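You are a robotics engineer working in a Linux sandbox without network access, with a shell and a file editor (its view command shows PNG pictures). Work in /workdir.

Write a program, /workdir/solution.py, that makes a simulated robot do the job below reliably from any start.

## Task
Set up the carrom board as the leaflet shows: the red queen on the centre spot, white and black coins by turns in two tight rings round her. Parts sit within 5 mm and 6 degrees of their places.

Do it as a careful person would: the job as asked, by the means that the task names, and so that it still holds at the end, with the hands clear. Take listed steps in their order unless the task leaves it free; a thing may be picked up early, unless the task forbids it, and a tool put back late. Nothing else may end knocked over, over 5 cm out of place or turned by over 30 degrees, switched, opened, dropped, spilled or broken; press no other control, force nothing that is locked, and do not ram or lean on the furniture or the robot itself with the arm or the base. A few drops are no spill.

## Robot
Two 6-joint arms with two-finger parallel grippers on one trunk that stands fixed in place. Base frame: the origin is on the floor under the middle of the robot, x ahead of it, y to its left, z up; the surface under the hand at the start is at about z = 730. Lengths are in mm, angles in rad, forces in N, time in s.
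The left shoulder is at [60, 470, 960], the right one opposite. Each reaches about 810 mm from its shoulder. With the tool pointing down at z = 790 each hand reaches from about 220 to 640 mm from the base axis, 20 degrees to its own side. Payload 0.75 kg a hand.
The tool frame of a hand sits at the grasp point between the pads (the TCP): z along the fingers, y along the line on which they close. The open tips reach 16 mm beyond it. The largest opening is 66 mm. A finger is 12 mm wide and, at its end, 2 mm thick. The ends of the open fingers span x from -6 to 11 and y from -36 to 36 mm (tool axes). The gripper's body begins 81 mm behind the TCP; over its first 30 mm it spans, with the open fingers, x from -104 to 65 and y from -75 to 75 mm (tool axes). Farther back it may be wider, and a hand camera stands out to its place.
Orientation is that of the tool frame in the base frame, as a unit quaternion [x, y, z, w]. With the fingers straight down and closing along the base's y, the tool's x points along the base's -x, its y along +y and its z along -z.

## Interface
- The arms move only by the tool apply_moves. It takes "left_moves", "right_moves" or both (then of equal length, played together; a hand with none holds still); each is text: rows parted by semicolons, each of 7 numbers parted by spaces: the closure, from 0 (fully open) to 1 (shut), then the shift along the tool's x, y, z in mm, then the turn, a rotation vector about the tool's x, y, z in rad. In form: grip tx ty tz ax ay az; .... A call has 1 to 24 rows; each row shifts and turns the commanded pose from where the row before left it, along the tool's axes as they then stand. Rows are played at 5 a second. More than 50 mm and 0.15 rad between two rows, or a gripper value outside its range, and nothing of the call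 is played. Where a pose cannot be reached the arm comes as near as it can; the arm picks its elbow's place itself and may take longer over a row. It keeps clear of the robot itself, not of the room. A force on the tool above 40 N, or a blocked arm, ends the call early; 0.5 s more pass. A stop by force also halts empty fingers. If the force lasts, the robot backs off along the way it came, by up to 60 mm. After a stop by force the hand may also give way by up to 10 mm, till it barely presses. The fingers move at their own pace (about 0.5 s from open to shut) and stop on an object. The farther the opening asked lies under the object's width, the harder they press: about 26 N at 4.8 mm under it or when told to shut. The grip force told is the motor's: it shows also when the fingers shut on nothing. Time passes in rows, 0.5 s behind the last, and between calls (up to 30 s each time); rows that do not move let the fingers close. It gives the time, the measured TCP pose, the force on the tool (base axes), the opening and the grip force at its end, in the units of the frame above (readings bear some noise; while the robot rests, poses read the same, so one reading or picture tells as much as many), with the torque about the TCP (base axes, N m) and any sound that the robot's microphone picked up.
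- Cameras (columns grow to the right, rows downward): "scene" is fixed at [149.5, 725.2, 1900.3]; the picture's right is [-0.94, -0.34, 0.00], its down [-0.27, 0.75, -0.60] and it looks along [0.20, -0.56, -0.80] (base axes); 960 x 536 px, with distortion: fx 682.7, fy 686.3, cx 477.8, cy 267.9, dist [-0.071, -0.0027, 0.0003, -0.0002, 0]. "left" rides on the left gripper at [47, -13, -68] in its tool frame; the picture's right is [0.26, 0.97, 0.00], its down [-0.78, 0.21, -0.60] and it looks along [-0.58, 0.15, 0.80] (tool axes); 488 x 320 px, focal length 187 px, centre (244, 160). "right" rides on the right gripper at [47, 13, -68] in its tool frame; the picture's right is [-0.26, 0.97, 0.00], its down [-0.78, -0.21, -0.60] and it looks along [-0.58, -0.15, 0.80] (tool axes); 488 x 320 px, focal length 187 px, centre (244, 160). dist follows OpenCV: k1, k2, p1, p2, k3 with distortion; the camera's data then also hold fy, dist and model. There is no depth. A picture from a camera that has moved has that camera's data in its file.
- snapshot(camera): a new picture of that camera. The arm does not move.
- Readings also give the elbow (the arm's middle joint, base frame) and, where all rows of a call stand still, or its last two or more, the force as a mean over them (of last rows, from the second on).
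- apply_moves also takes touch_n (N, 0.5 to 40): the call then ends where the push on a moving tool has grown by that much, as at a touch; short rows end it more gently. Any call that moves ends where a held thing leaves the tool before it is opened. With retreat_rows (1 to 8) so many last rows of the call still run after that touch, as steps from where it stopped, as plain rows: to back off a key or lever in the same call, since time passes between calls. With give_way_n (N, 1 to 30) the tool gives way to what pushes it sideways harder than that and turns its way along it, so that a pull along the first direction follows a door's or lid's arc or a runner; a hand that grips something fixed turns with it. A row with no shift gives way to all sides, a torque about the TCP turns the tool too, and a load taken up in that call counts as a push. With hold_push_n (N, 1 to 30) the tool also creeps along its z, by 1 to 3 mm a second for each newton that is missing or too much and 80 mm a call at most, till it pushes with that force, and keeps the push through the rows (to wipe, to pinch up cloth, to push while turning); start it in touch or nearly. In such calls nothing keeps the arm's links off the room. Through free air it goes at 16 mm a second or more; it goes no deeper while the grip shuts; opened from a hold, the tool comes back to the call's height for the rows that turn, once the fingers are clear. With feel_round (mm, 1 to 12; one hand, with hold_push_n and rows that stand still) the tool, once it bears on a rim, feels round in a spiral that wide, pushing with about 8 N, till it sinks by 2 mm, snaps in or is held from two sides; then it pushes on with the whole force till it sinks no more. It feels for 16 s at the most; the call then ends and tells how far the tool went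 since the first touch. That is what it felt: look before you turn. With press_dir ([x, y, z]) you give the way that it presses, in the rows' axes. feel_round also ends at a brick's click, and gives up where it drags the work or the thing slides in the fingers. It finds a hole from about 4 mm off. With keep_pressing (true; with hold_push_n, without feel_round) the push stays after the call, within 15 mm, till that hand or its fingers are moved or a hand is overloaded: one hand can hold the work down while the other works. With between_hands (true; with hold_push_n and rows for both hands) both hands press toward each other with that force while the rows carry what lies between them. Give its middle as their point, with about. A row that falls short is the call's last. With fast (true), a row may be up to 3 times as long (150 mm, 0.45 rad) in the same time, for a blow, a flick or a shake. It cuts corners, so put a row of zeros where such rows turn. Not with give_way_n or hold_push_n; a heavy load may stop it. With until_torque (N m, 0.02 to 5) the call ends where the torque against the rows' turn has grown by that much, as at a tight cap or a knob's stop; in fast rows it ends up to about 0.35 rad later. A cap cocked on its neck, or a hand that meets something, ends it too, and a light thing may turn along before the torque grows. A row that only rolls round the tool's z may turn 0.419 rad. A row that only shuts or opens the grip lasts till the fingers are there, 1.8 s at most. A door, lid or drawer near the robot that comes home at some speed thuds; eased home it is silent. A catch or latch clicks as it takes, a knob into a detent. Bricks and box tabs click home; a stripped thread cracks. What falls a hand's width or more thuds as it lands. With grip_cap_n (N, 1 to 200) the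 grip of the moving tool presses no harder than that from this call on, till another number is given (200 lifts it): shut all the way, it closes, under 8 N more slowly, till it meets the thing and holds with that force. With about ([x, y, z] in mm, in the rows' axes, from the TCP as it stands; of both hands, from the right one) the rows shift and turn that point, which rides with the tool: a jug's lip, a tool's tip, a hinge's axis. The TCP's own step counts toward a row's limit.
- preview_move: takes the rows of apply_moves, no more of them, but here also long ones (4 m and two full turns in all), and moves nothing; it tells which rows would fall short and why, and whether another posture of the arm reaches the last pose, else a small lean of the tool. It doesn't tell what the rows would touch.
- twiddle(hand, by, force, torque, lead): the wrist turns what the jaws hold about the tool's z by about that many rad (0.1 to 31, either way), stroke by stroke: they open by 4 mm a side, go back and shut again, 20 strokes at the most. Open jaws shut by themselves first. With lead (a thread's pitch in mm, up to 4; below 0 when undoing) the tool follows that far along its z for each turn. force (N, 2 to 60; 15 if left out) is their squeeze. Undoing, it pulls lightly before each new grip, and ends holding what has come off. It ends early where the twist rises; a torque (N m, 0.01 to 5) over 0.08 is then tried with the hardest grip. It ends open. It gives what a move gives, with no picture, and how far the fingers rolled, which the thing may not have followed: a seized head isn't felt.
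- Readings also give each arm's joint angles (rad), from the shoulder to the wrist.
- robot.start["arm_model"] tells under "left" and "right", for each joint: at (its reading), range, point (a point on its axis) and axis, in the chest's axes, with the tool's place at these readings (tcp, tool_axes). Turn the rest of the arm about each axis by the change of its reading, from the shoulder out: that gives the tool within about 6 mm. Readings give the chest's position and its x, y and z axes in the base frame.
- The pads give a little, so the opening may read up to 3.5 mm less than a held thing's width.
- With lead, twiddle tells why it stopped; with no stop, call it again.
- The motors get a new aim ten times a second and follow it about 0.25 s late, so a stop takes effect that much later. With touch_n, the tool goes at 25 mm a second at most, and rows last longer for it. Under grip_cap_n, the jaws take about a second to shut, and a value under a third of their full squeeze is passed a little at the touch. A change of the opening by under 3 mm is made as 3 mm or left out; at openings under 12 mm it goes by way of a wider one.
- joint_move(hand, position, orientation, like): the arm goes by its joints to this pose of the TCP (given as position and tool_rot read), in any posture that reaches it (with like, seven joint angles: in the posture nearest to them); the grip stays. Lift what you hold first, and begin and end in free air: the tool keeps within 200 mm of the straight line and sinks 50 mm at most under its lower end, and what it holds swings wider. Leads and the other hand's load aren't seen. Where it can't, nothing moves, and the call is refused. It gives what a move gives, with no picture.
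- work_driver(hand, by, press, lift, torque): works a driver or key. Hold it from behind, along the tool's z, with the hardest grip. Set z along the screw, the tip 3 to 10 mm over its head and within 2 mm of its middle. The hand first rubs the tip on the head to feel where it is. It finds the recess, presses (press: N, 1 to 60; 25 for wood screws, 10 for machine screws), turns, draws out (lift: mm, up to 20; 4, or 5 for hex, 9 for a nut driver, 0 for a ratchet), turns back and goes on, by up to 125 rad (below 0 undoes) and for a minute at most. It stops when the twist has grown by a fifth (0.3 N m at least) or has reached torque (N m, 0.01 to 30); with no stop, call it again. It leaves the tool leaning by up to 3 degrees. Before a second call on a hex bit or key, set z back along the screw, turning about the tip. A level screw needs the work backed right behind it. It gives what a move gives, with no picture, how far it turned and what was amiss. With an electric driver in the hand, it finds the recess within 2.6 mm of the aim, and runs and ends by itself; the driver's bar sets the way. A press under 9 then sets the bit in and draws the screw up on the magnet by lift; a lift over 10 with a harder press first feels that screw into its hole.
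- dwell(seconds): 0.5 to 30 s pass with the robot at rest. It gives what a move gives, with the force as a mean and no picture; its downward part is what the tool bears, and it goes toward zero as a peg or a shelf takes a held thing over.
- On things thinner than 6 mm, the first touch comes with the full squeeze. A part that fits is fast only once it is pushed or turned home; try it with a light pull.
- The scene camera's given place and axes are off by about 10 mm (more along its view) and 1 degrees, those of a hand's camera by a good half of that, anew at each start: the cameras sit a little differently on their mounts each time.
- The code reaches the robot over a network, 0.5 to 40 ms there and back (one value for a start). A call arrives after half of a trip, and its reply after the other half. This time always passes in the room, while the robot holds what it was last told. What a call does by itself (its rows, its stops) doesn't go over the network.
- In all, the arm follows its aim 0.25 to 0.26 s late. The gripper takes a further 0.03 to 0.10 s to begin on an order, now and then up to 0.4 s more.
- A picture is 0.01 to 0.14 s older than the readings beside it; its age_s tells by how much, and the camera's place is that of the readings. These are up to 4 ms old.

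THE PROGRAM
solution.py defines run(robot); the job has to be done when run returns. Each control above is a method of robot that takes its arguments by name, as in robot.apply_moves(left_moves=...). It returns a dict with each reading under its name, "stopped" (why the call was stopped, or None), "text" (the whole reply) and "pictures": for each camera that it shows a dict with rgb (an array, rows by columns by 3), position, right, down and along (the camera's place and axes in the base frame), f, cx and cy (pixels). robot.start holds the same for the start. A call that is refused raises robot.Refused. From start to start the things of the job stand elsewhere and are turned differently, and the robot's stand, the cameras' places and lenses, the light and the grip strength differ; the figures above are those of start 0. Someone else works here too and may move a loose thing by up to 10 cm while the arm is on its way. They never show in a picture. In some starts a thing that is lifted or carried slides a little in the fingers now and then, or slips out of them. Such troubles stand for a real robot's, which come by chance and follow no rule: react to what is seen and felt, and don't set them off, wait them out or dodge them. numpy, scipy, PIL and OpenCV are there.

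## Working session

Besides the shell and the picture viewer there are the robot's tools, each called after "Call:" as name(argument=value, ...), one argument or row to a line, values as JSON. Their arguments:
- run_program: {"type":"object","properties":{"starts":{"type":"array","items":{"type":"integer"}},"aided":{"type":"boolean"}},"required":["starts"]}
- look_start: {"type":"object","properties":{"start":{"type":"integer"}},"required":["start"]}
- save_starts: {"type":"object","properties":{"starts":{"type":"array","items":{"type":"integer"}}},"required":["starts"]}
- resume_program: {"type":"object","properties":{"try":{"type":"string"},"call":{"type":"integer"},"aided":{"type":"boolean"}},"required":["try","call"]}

Start 0 reads:
clock: 0.0
left_position: [353.4, 22.3, 1016.9]
left_tool_rot: [0.001, 1.0, 0.006, -0.004]
left_contact_force: [2.8, -3.8, 2.1]
left_torque: [0.04, 0.02, -0.02]
left_grip_width: 66.0
left_grip_force: 0.0
left_joint angles: [0.99, 0.754, 0.0, 0.552, 0.0, 1.852, 0.988]
left_elbow: [196.2, 262.1, 1138.1]
right_position: [362.4, -344.1, 1059.2]
right_tool_rot: [-0.001, 1.0, -0.001, -0.004]
right_contact_force: [0.7, -0.2, 1.0]
right_torque: [0.0, -0.01, 0.02]
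right_grip_width: 66.0
right_grip_force: 0.0
right_joint angles: [0.393, -0.099, 0.0, 1.688, 0.003, 1.562, 0.391]
right_elbow: [87.0, -459.1, 1264.1]
chest position: [0.0, -0.1, 960.0]
chest axes: [[1.0, 0.0, 0.0], [0.0, 1.0, 0.0], [0.0, 0.0, 1.0]]
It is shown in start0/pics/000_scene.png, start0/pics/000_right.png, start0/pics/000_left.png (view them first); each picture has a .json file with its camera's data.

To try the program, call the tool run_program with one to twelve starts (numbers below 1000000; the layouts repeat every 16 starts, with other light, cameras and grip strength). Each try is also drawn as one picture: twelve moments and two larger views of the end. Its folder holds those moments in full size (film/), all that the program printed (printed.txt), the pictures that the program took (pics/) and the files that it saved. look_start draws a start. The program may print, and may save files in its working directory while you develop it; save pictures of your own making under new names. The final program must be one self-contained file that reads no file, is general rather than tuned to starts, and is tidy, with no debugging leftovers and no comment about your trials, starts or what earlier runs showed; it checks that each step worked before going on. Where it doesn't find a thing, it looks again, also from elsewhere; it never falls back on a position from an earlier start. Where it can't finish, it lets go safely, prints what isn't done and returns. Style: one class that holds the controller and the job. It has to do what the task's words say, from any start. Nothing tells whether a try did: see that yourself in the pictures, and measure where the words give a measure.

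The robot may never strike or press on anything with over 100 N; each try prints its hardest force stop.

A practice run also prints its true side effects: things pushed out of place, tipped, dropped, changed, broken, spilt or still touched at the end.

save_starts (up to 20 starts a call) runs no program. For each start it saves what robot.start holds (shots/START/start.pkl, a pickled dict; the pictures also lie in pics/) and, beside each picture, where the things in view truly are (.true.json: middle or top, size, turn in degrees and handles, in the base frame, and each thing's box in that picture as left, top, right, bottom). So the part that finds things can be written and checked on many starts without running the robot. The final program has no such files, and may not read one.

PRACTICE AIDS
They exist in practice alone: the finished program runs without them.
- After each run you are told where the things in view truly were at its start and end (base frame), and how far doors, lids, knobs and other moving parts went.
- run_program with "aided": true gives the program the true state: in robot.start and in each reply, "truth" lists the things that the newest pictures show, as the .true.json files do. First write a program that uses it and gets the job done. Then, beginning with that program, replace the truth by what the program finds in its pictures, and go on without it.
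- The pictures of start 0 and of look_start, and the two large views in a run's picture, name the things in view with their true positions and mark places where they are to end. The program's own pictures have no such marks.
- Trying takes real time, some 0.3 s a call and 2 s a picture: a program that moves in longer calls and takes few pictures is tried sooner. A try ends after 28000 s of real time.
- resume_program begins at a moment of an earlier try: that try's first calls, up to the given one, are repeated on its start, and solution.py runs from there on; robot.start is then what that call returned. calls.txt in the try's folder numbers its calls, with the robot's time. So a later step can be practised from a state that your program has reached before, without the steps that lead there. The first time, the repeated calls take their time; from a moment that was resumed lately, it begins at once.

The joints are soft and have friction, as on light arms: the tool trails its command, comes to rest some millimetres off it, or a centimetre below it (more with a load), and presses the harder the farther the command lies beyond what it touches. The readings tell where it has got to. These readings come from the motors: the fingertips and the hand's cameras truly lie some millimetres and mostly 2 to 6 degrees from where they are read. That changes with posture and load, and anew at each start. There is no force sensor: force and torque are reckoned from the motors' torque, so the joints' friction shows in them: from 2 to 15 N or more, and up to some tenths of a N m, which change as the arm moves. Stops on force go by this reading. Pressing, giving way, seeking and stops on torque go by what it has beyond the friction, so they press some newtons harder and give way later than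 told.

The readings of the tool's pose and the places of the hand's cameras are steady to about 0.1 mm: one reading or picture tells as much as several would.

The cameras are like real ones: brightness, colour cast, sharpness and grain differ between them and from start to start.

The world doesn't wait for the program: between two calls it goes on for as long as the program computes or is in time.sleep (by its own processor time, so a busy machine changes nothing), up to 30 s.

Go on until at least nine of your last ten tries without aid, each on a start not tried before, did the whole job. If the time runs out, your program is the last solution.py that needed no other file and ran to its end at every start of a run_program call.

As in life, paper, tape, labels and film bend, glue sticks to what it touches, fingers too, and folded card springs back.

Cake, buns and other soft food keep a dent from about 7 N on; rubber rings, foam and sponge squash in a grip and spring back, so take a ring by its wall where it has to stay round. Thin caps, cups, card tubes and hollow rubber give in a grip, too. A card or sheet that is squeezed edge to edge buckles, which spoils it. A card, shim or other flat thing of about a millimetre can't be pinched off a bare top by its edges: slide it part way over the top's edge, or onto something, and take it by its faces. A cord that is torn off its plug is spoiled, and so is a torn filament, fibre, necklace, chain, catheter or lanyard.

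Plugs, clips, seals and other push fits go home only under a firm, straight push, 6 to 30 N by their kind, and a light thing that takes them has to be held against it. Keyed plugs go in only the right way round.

```bash
cd /workdir; ls -laR . | head -50; cat start0/pics/*.json; nproc; free -g; python3 -V; python3 -c "import cv2, scipy, numpy; print(cv2.__version__, scipy.__version__, numpy.__version__)"
```

```text
.:
total 16
drwxr-xr-x  4 agent agent 4096 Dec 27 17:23 .
drwxr-xr-x 22 root  root  4096 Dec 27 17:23 ..
drwxr-xr-x  2 agent agent 4096 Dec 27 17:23 pics
drwxr-xr-x  3 agent agent 4096 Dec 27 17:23 start0

./pics:
total 8
drwxr-xr-x 2 agent agent 4096 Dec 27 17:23 .
drwxr-xr-x 4 agent agent 4096 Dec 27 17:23 ..

./start0:
total 12
drwxr-xr-x 3 agent agent 4096 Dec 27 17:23 .
drwxr-xr-x 4 agent agent 4096 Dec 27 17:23 ..
drwxr-xr-x 2 agent agent 4096 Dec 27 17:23 pics

./start0/pics:
total 1156
drwxr-xr-x 2 agent agent   4096 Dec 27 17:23 .
drwxr-xr-x 3 agent agent   4096 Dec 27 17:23 ..
-rw-r--r-- 1 agent agent    193 Jan  1  1970 000_left.json
-rw-r--r-- 1 agent agent 238367 Jan  1  1970 000_left.png
-rw-r--r-- 1 agent agent    197 Jan  1  1970 000_right.json
-rw-r--r-- 1 agent agent 254920 Jan  1  1970 000_right.png
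-rw-r--r-- 1 agent agent    276 Jan  1  1970 000_scene.json
-rw-r--r-- 1 agent agent 662386 Jan  1  1970 000_scene.png
{"position": [305.5, 8.7, 1085.1], "right": [-0.2534, 0.9672, 0.0153], "down": [0.7808, 0.1952, 0.5935], "along": [0.571, 0.1624, -0.8047], "f": 187.3, "cx": 244.0, "cy": 160.0, "age_s": 0.032}{"position": [315.1, -333.1, 1126.9], "right": [0.255, 0.9669, -0.0024], "down": [0.7816, -0.2047, 0.5892], "along": [0.5692, -0.1521, -0.808], "f": 187.3, "cx": 244.0, "cy": 160.0, "age_s": 0.022}{"position": [149.5, 725.2, 1900.3], "right": [-0.9407, -0.3394, 0.0], "down": [-0.2717, 0.7531, -0.5992], "along": [0.2034, -0.5637, -0.8006], "f": 682.7, "cx": 477.8, "cy": 267.9, "fy": 686.3, "dist": [-0.071, -0.0027, 0.0003, -0.0002, 0], "model": "radial", "age_s": 0.043}2
               total        used        free      shared  buff/cache   available
Mem:               3           0           3           0           0           3
Swap:              0           0           0
Python 3.13.15
4.12.0 1.16.1 2.3.5
```

View /workdir/start0/pics/000_scene.png

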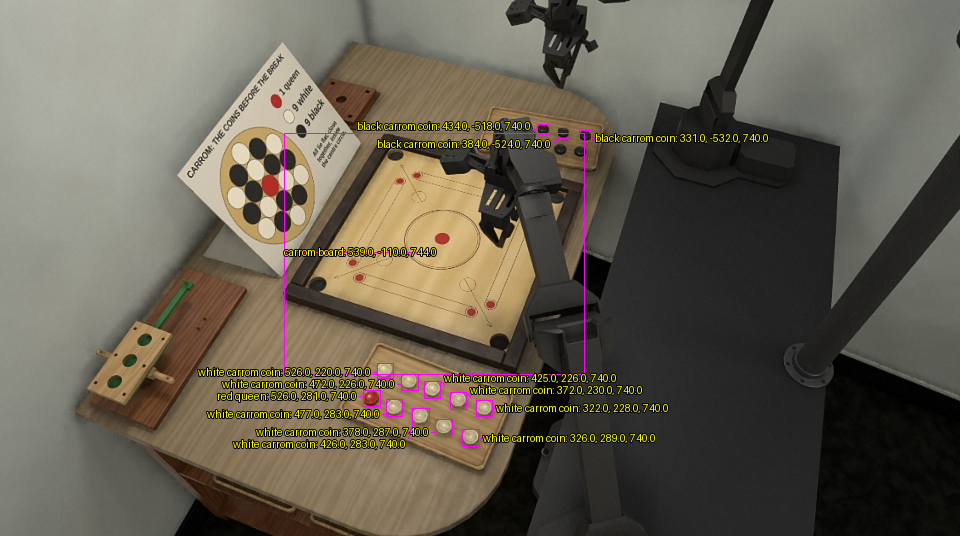

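View /workdir/start0/pics/000_right.png

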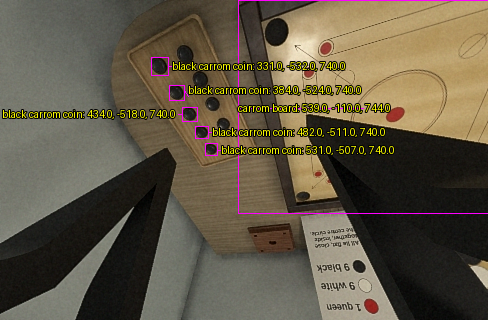

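View /workdir/start0/pics/000_left.png

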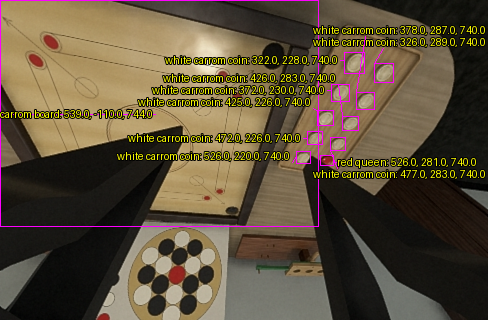

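Call:
save_starts(
  starts=[0,1,2,3,4,5,6,7,8,9,10,11,12,13,14,15],
)

```text
shots/0: start.pkl, pics/000_scene.true.json, pics/000_right.true.json, pics/000_left.true.json
shots/1: start.pkl, pics/000_scene.true.json, pics/000_right.true.json, pics/000_left.true.json
shots/2: start.pkl, pics/000_scene.true.json, pics/000_right.true.json, pics/000_left.true.json
shots/3: start.pkl, pics/000_scene.true.json, pics/000_right.true.json, pics/000_left.true.json
shots/4: start.pkl, pics/000_scene.true.json, pics/000_right.true.json, pics/000_left.true.json
shots/5: start.pkl, pics/000_scene.true.json, pics/000_right.true.json, pics/000_left.true.json
shots/6: start.pkl, pics/000_scene.true.json, pics/000_right.true.json, pics/000_left.true.json
shots/7: start.pkl, pics/000_scene.true.json, pics/000_right.true.json, pics/000_left.true.json
shots/8: start.pkl, pics/000_scene.true.json, pics/000_right.true.json, pics/000_left.true.json
shots/9: start.pkl, pics/000_scene.true.json, pics/000_right.true.json, pics/000_left.true.json
shots/10: start.pkl, pics/000_scene.true.json, pics/000_right.true.json, pics/000_left.true.json
shots/11: start.pkl, pics/000_scene.true.json, pics/000_right.true.json, pics/000_left.true.json
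shots/12: start.pkl, pics/000_scene.true.json, pics/000_right.true.json, pics/000_left.true.json
shots/13: start.pkl, pics/000_scene.true.json, pics/000_right.true.json, pics/000_left.true.json
shots/14: start.pkl, pics/000_scene.true.json, pics/000_right.true.json, pics/000_left.true.json
shots/15: start.pkl, pics/000_scene.true.json, pics/000_right.true.json, pics/000_left.true.json
```

Call:
look_start(
  start=1,
)

```text
clock: 0.0
left_position: [282.3, 65.1, 1050.0]
left_tool_rot: [0.0, 1.0, 0.005, -0.004]
left_contact_force: [0.0, 0.1, 0.0]
left_torque: [-0.04, -0.05, 0.03]
left_grip_width: 66.0
left_grip_force: 0.0
left_joint angles: [1.068, 0.38, 0.0, 1.08, 0.002, 1.696, 1.068]
left_elbow: [140.0, 324.0, 1217.2]
right_position: [355.6, -219.8, 1070.2]
right_tool_rot: [-0.001, 1.0, -0.003, -0.005]
right_contact_force: [0.2, -0.6, 0.1]
right_torque: [0.02, 0.02, 0.01]
right_grip_width: 66.0
right_grip_force: 0.0
right_joint angles: [0.702, 0.103, 0.0, 1.41, 0.003, 1.641, 0.698]
right_elbow: [129.0, -412.0, 1251.9]
chest position: [-0.1, -0.0, 960.1]
chest axes: [[1.0, 0.0, 0.0], [0.0, 1.0, 0.0], [0.0, 0.0, 1.0]]
pictures: runs/002_start1/pics/000_scene.png, runs/002_start1/pics/000_right.png, runs/002_start1/pics/000_left.png
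```

```bash
cd /workdir; ls -R shots/0; cat shots/0/pics/000_scene.true.json; echo; cat shots/0/pics/000_left.true.json; echo; python3 -c "
import pickle
d=pickle.load(open('shots/0/start.pkl','rb'))
for k,v in d.items():
    if k=='pictures':
        for c,p in v.items():
            print(c,{a:(b if a!='rgb' else b.shape) for a,b in p.items()})
    else: print(k,':',v)
"
```

```text
shots/0:
pics
start.pkl

shots/0/pics:
000_left.json
000_left.png
000_left.true.json
000_right.json
000_right.png
000_right.true.json
000_scene.json
000_scene.png
000_scene.true.json
{"time_s": 0.0, "things": [{"name": "carrom board", "centre": [539.0, -110.0, 744.0], "size": [500.0, 500.0, 28.0], "yaw": -90.0, "tilt": 0, "foot_top_z": [730.0, 758.0], "box": [284, 133, 584, 374]}, {"name": "red queen", "centre": [526.0, 281.0, 740.0], "size": [30.0, 30.0, 8.0], "yaw": -3.0, "tilt": 0, "foot_top_z": [736.0, 744.0], "box": [363, 390, 380, 406]}, {"name": "white carrom coin", "centre": [322.0, 228.0, 740.0], "size": [30.0, 30.0, 8.0], "yaw": -3.0, "tilt": 0, "foot_top_z": [736.0, 744.0], "box": [476, 400, 492, 416]}, {"name": "white carrom coin", "centre": [372.0, 230.0, 740.0], "size": [30.0, 30.0, 8.0], "yaw": -3.0, "tilt": 0, "foot_top_z": [736.0, 744.0], "box": [450, 392, 466, 409]}, {"name": "white carrom coin", "centre": [425.0, 226.0, 740.0], "size": [30.0, 30.0, 8.0], "yaw": -3.0, "tilt": 0, "foot_top_z": [736.0, 744.0], "box": [424, 381, 440, 398]}, {"name": "white carrom coin", "centre": [472.0, 226.0, 740.0], "size": [30.0, 30.0, 8.0], "yaw": -3.0, "tilt": 0, "foot_top_z": [736.0, 744.0], "box": [401, 374, 418, 390]}, {"name": "white carrom coin", "centre": [526.0, 220.0, 740.0], "size": [30.0, 30.0, 8.0], "yaw": -3.0, "tilt": 0, "foot_top_z": [736.0, 744.0], "box": [377, 363, 393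, 378]}, {"name": "white carrom coin", "centre": [326.0, 289.0, 740.0], "size": [30.0, 30.0, 8.0], "yaw": -3.0, "tilt": 0, "foot_top_z": [736.0, 744.0], "box": [462, 429, 479, 446]}, {"name": "white carrom coin", "centre": [378.0, 287.0, 740.0], "size": [30.0, 30.0, 8.0], "yaw": -3.0, "tilt": 0, "foot_top_z": [736.0, 744.0], "box": [435, 419, 452, 435]}, {"name": "white carrom coin", "centre": [426.0, 283.0, 740.0], "size": [30.0, 30.0, 8.0], "yaw": -3.0, "tilt": 0, "foot_top_z": [736.0, 744.0], "box": [412, 408, 429, 425]}, {"name": "white carrom coin", "centre": [477.0, 283.0, 740.0], "size": [30.0, 30.0, 8.0], "yaw": -3.0, "tilt": 0, "foot_top_z": [736.0, 744.0], "box": [386, 399, 402, 416]}, {"name": "black carrom coin", "centre": [331.0, -532.0, 740.0], "size": [30.0, 30.0, 8.0], "yaw": 6.0, "tilt": 0, "foot_top_z": [736.0, 744.0], "box": [579, 130, 591, 141]}, {"name": "black carrom coin", "centre": [384.0, -524.0, 740.0], "size": [30.0, 30.0, 8.0], "yaw": 6.0, "tilt": 0, "foot_top_z": [736.0, 744.0], "box": [557, 127, 569, 138]}, {"name": "black carrom coin", "centre": [434.0, -518.0, 740.0], "size": [30.0, 30.0, 8.0], "yaw": 6.0, "tilt": 0, "foot_top_z": [736.0, 744.0], "box": [537, 124, 549, 134]}, {"name": "black carrom coin", "centre": [482.0, -511.0, 740.0], "size": [30.0, 30.0, 8.0], "yaw": 6.0, "tilt": 0, "foot_top_z": [736.0, 744.0]}, {"name": "black carrom coin", "centre": [531.0, -507.0, 740.0], "size": [30.0, 30.0, 8.0], "yaw": 6.0, "tilt": 0, "foot_top_z": [736.0, 744.0]}]}
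{"time_s": 0.0, "things": [{"name": "carrom board", "centre": [539.0, -110.0, 744.0], "size": [500.0, 500.0, 28.0], "yaw": -90.0, "tilt": 0, "foot_top_z": [730.0, 758.0], "box": [0, 0, 318, 226]}, {"name": "red queen", "centre": [526.0, 281.0, 740.0], "size": [30.0, 30.0, 8.0], "yaw": -3.0, "tilt": 0, "foot_top_z": [736.0, 744.0], "box": [320, 155, 333, 165]}, {"name": "white carrom coin", "centre": [322.0, 228.0, 740.0], "size": [30.0, 30.0, 8.0], "yaw": -3.0, "tilt": 0, "foot_top_z": [736.0, 744.0], "box": [344, 52, 364, 73]}, {"name": "white carrom coin", "centre": [372.0, 230.0, 740.0], "size": [30.0, 30.0, 8.0], "yaw": -3.0, "tilt": 0, "foot_top_z": [736.0, 744.0], "box": [331, 84, 349, 101]}, {"name": "white carrom coin", "centre": [425.0, 226.0, 740.0], "size": [30.0, 30.0, 8.0], "yaw": -3.0, "tilt": 0, "foot_top_z": [736.0, 744.0], "box": [317, 110, 333, 125]}, {"name": "white carrom coin", "centre": [472.0, 226.0, 740.0], "size": [30.0, 30.0, 8.0], "yaw": -3.0, "tilt": 0, "foot_top_z": [736.0, 744.0], "box": [307, 131, 322, 144]}, {"name": "white carrom coin", "centre": [526.0, 220.0, 740.0], "size": [30.0, 30.0, 8.0], "yaw": -3.0, "tilt": 0, "foot_top_z": [736.0, 744.0], "box": [296, 151, 310, 163]}, {"name": "white carrom coin", "centre": [326.0, 289.0, 740.0], "size": [30.0, 30.0, 8.0], "yaw": -3.0, "tilt": 0, "foot_top_z": [736.0, 744.0], "box": [374, 63, 393, 82]}, {"name": "white carrom coin", "centre": [378.0, 287.0, 740.0], "size": [30.0, 30.0, 8.0], "yaw": -3.0, "tilt": 0, "foot_top_z": [736.0, 744.0], "box": [356, 92, 374, 109]}, {"name": "white carrom coin", "centre": [426.0, 283.0, 740.0], "size": [30.0, 30.0, 8.0], "yaw": -3.0, "tilt": 0, "foot_top_z": [736.0, 744.0], "box": [342, 116, 358, 130]}, {"name": "white carrom coin", "centre": [477.0, 283.0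, 740.0], "size": [30.0, 30.0, 8.0], "yaw": -3.0, "tilt": 0, "foot_top_z": [736.0, 744.0], "box": [330, 137, 345, 150]}, {"name": "black carrom coin", "centre": [331.0, -532.0, 740.0], "size": [30.0, 30.0, 8.0], "yaw": 6.0, "tilt": 0, "foot_top_z": [736.0, 744.0]}, {"name": "black carrom coin", "centre": [384.0, -524.0, 740.0], "size": [30.0, 30.0, 8.0], "yaw": 6.0, "tilt": 0, "foot_top_z": [736.0, 744.0]}, {"name": "black carrom coin", "centre": [434.0, -518.0, 740.0], "size": [30.0, 30.0, 8.0], "yaw": 6.0, "tilt": 0, "foot_top_z": [736.0, 744.0]}, {"name": "black carrom coin", "centre": [482.0, -511.0, 740.0], "size": [30.0, 30.0, 8.0], "yaw": 6.0, "tilt": 0, "foot_top_z": [736.0, 744.0]}, {"name": "black carrom coin", "centre": [531.0, -507.0, 740.0], "size": [30.0, 30.0, 8.0], "yaw": 6.0, "tilt": 0, "foot_top_z": [736.0, 744.0]}]}
stopped : None
text : clock: 0.0
left_position: [353.4, 22.3, 1016.9]
left_tool_rot: [0.001, 1.0, 0.006, -0.004]
left_contact_force: [2.8, -3.8, 2.1]
left_torque: [0.04, 0.02, -0.02]
left_grip_width: 66.0
left_grip_force: 0.0
left_joint angles: [0.99, 0.754, 0.0, 0.552, 0.0, 1.852, 0.988]
left_elbow: [196.2, 262.1, 1138.1]
right_position: [362.4, -344.1, 1059.2]
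right_tool_rot: [-0.001, 1.0, -0.001, -0.004]
right_contact_force: [0.7, -0.2, 1.0]
right_torque: [0.0, -0.01, 0.02]
right_grip_width: 66.0
right_grip_force: 0.0
right_joint angles: [0.393, -0.099, 0.0, 1.688, 0.003, 1.562, 0.391]
right_elbow: [87.0, -459.1, 1264.1]
chest position: [0.0, -0.1, 960.0]
chest axes: [[1.0, 0.0, 0.0], [0.0, 1.0, 0.0], [0.0, 0.0, 1.0]]
clock : 0.0
left_position : [353.4, 22.3, 1016.9]
left_tool_rot : [0.001, 1.0, 0.006, -0.004]
left_contact_force : [2.8, -3.8, 2.1]
left_torque : [0.04, 0.02, -0.02]
left_grip_width : 66.0
left_grip_force : 0.0
left_joint angles : [0.99, 0.754, 0.0, 0.552, 0.0, 1.852, 0.988]
left_elbow : [196.2, 262.1, 1138.1]
right_position : [362.4, -344.1, 1059.2]
right_tool_rot : [-0.001, 1.0, -0.001, -0.004]
right_contact_force : [0.7, -0.2, 1.0]
right_torque : [0.0, -0.01, 0.02]
right_grip_width : 66.0
right_grip_force : 0.0
right_joint angles : [0.393, -0.099, 0.0, 1.688, 0.003, 1.562, 0.391]
right_elbow : [87.0, -459.1, 1264.1]
chest position : [0.0, -0.1, 960.0]
chest axes : [[1.0, 0.0, 0.0], [0.0, 1.0, 0.0], [0.0, 0.0, 1.0]]
scene {'position': array([ 149.5,  725.2, 1900.3]), 'right': array([-0.9407, -0.3394,  0.    ]), 'down': array([-0.2717,  0.7531, -0.5992]), 'along': array([ 0.2034, -0.5637, -0.8006]), 'f': 682.7, 'cx': 477.8, 'cy': 267.9, 'fy': 686.3, 'dist': array([-0.071 , -0.0027,  0.0003, -0.0002,  0.    ]), 'model': 'radial', 'age_s': 0.043, 'rgb': (536, 960, 3)}
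right {'position': array([ 315.1, -333.1, 1126.9]), 'right': array([ 0.255 ,  0.9669, -0.0024]), 'down': array([ 0.7816, -0.2047,  0.5892]), 'along': array([ 0.5692, -0.1521, -0.808 ]), 'f': 187.3, 'cx': 244.0, 'cy': 160.0, 'age_s': 0.022, 'rgb': (320, 488, 3)}
left {'position': array([ 305.5,    8.7, 1085.1]), 'right': array([-0.2534,  0.9672,  0.0153]), 'down': array([0.7808, 0.1952, 0.5935]), 'along': array([ 0.571 ,  0.1624, -0.8047]), 'f': 187.3, 'cx': 244.0, 'cy': 160.0, 'age_s': 0.032, 'rgb': (320, 488, 3)}
arm_model : {'left': {'at': [0.99047, 0.75381, 0.0, 0.5517, 0.0, 1.85092, 0.98751], 'range': [[-3.05433, 3.05433], [-1.81514, 1.22173], [0.0, 0.0], [0.03491, 3.10669], [-3.05433, 3.05433], [-1.8326, 2.19911], [-3.05433, 3.05433]], 'point': [[60.0, 470.0, -48.1], [60.0, 470.0, 0.0], [60.0, 470.0, 0.0], [196.4, 262.0, 178.0], [302.2, 100.6, 230.4], [355.2, 19.9, 256.6], [354.3, 21.2, 151.9]], 'axis': [[0.0, 0.0, -1.0], [0.8362, 0.5484, 0.0], [0.0, 0.0, 0.0], [0.8362, 0.5484, 0.0], [-0.5292, 0.807, -0.2622], [0.8362, 0.5484, 0.0], [0.0082, -0.0125, 0.9999]], 'slides': [False, False, False, False, False, False, False], 'tcp': [353.6, 22.4, 56.9], 'tool_axes': [[-1.0, 0.0021, 0.0074], [0.0022, 0.9999, 0.0125], [-0.0074, 0.0125, -0.9999]]}, 'right': {'at': [0.39322, -0.09896, 0.0, 1.68773, 0.00262, 1.56259, 0.3906], 'range': [[-3.05433, 3.05433], [-1.81514, 1.22173], [0.0, 0.0], [0.03491, 3.10669], [-3.05433, 3.05433], [-1.8326, 2.19911], [-3.05433, 3.05433]], 'point': [[60.0, -470.0, -48.0], [60.0, -470.0, 0.0], [60.0, -470.0, 0.0], [87.4, -458.6, 304.4], [272.1, -382.0, 300.8], [364.4, -343.7, 299.0], [363.4, -343.9, 194.3]], 'axis': [[0.0, 0.0, 1.0], [-0.3831, 0.9237, 0.0], [0.0, 0.0, 0.0], [-0.3831, 0.9237, 0.0], [0.9236, 0.383, -0.0181], [-0.3831, 0.9237, 0.0026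], [-0.0101, -0.0013, -0.9999]], 'slides': [False, False, False, False, False, False, False], 'tcp': [362.5, -344.0, 99.3], 'tool_axes': [[-1.0, -0.0017, 0.0093], [-0.0017, 1.0, -0.0013], [-0.0093, -0.0013, -1.0]]}}
```

```bash
cd /workdir; mkdir -p tmp; python3 -c "
import pickle, numpy as np, cv2
ims=[]
for s in range(16):
    d=pickle.load(open(f'shots/{s}/start.pkl','rb'))
    im=d['pictures']['scene']['rgb']
    print(s, im.shape, d['pictures']['scene']['position'], d['pictures']['scene']['along'], d['pictures']['left']['rgb'].shape,d['pictures']['left']['f'])
    im=im.copy()
    cv2.putText(im,str(s),(10,30),0,1,(255,255,0),2)
    ims.append(im)
for k in range(4):
    a=ims[4*k:4*k+4]
    cv2.imwrite(f'tmp/scenes{k}.png',np.vstack([np.hstack(a[:2]),np.hstack(a[2:])])[:,:,::-1])
"
```

```text
0 (536, 960, 3) [ 149.5  725.2 1900.3] [ 0.2034 -0.5637 -0.8006] (320, 488, 3) 187.3
1 (536, 960, 3) [ 346.9  749.8 1398.5] [ 0.0883 -0.7831 -0.6155] (320, 488, 3) 187.3
2 (536, 960, 3) [-107.8  747.7 1671.3] [ 0.3826 -0.6642 -0.6422] (320, 488, 3) 187.3
3 (536, 960, 3) [  29.7  844.  1743.3] [ 0.2861 -0.6541 -0.7002] (320, 488, 3) 187.3
4 (536, 960, 3) [ 255.8  498.3 1679.1] [ 0.1848 -0.5318 -0.8264] (320, 488, 3) 187.3
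5 (536, 960, 3) [ 168.7  772.  1873.3] [ 0.1911 -0.5857 -0.7877] (320, 488, 3) 187.3
6 (536, 960, 3) [ 362.4  -74.9 1885.5] [ 0.1786 -0.091  -0.9797] (320, 488, 3) 187.3
7 (536, 960, 3) [ 297.1  517.6 1643.5] [ 0.1606 -0.5339 -0.8302] (320, 488, 3) 187.3
8 (536, 960, 3) [ 255.5  676.  1942.9] [ 0.1777 -0.5604 -0.8089] (320, 488, 3) 187.3
9 (536, 960, 3) [ 332.6  734.1 1431.2] [ 0.2518 -0.7319 -0.6332] (320, 488, 3) 187.3
10 (536, 960, 3) [ 309.   415.4 1718.6] [ 0.1395 -0.4513 -0.8814] (320, 488, 3) 187.3
11 (536, 960, 3) [-157.   617.  1827.8] [ 0.3908 -0.5477 -0.7398] (320, 488, 3) 187.3
12 (536, 960, 3) [ -42.4  573.3 1400.1] [ 0.443  -0.6566 -0.6104] (320, 488, 3) 187.3
13 (536, 960, 3) [ 285.1  667.2 1512. ] [ 0.1826 -0.6864 -0.7039] (320, 488, 3) 187.3
14 (536, 960, 3) [-102.9  836.6 1693.6] [ 0.3611 -0.6567 -0.6621] (320, 488, 3) 187.3
15 (536, 960, 3) [ -73.4  861.5 1665. ] [ 0.3601 -0.6857 -0.6326] (320, 488, 3) 187.3
```

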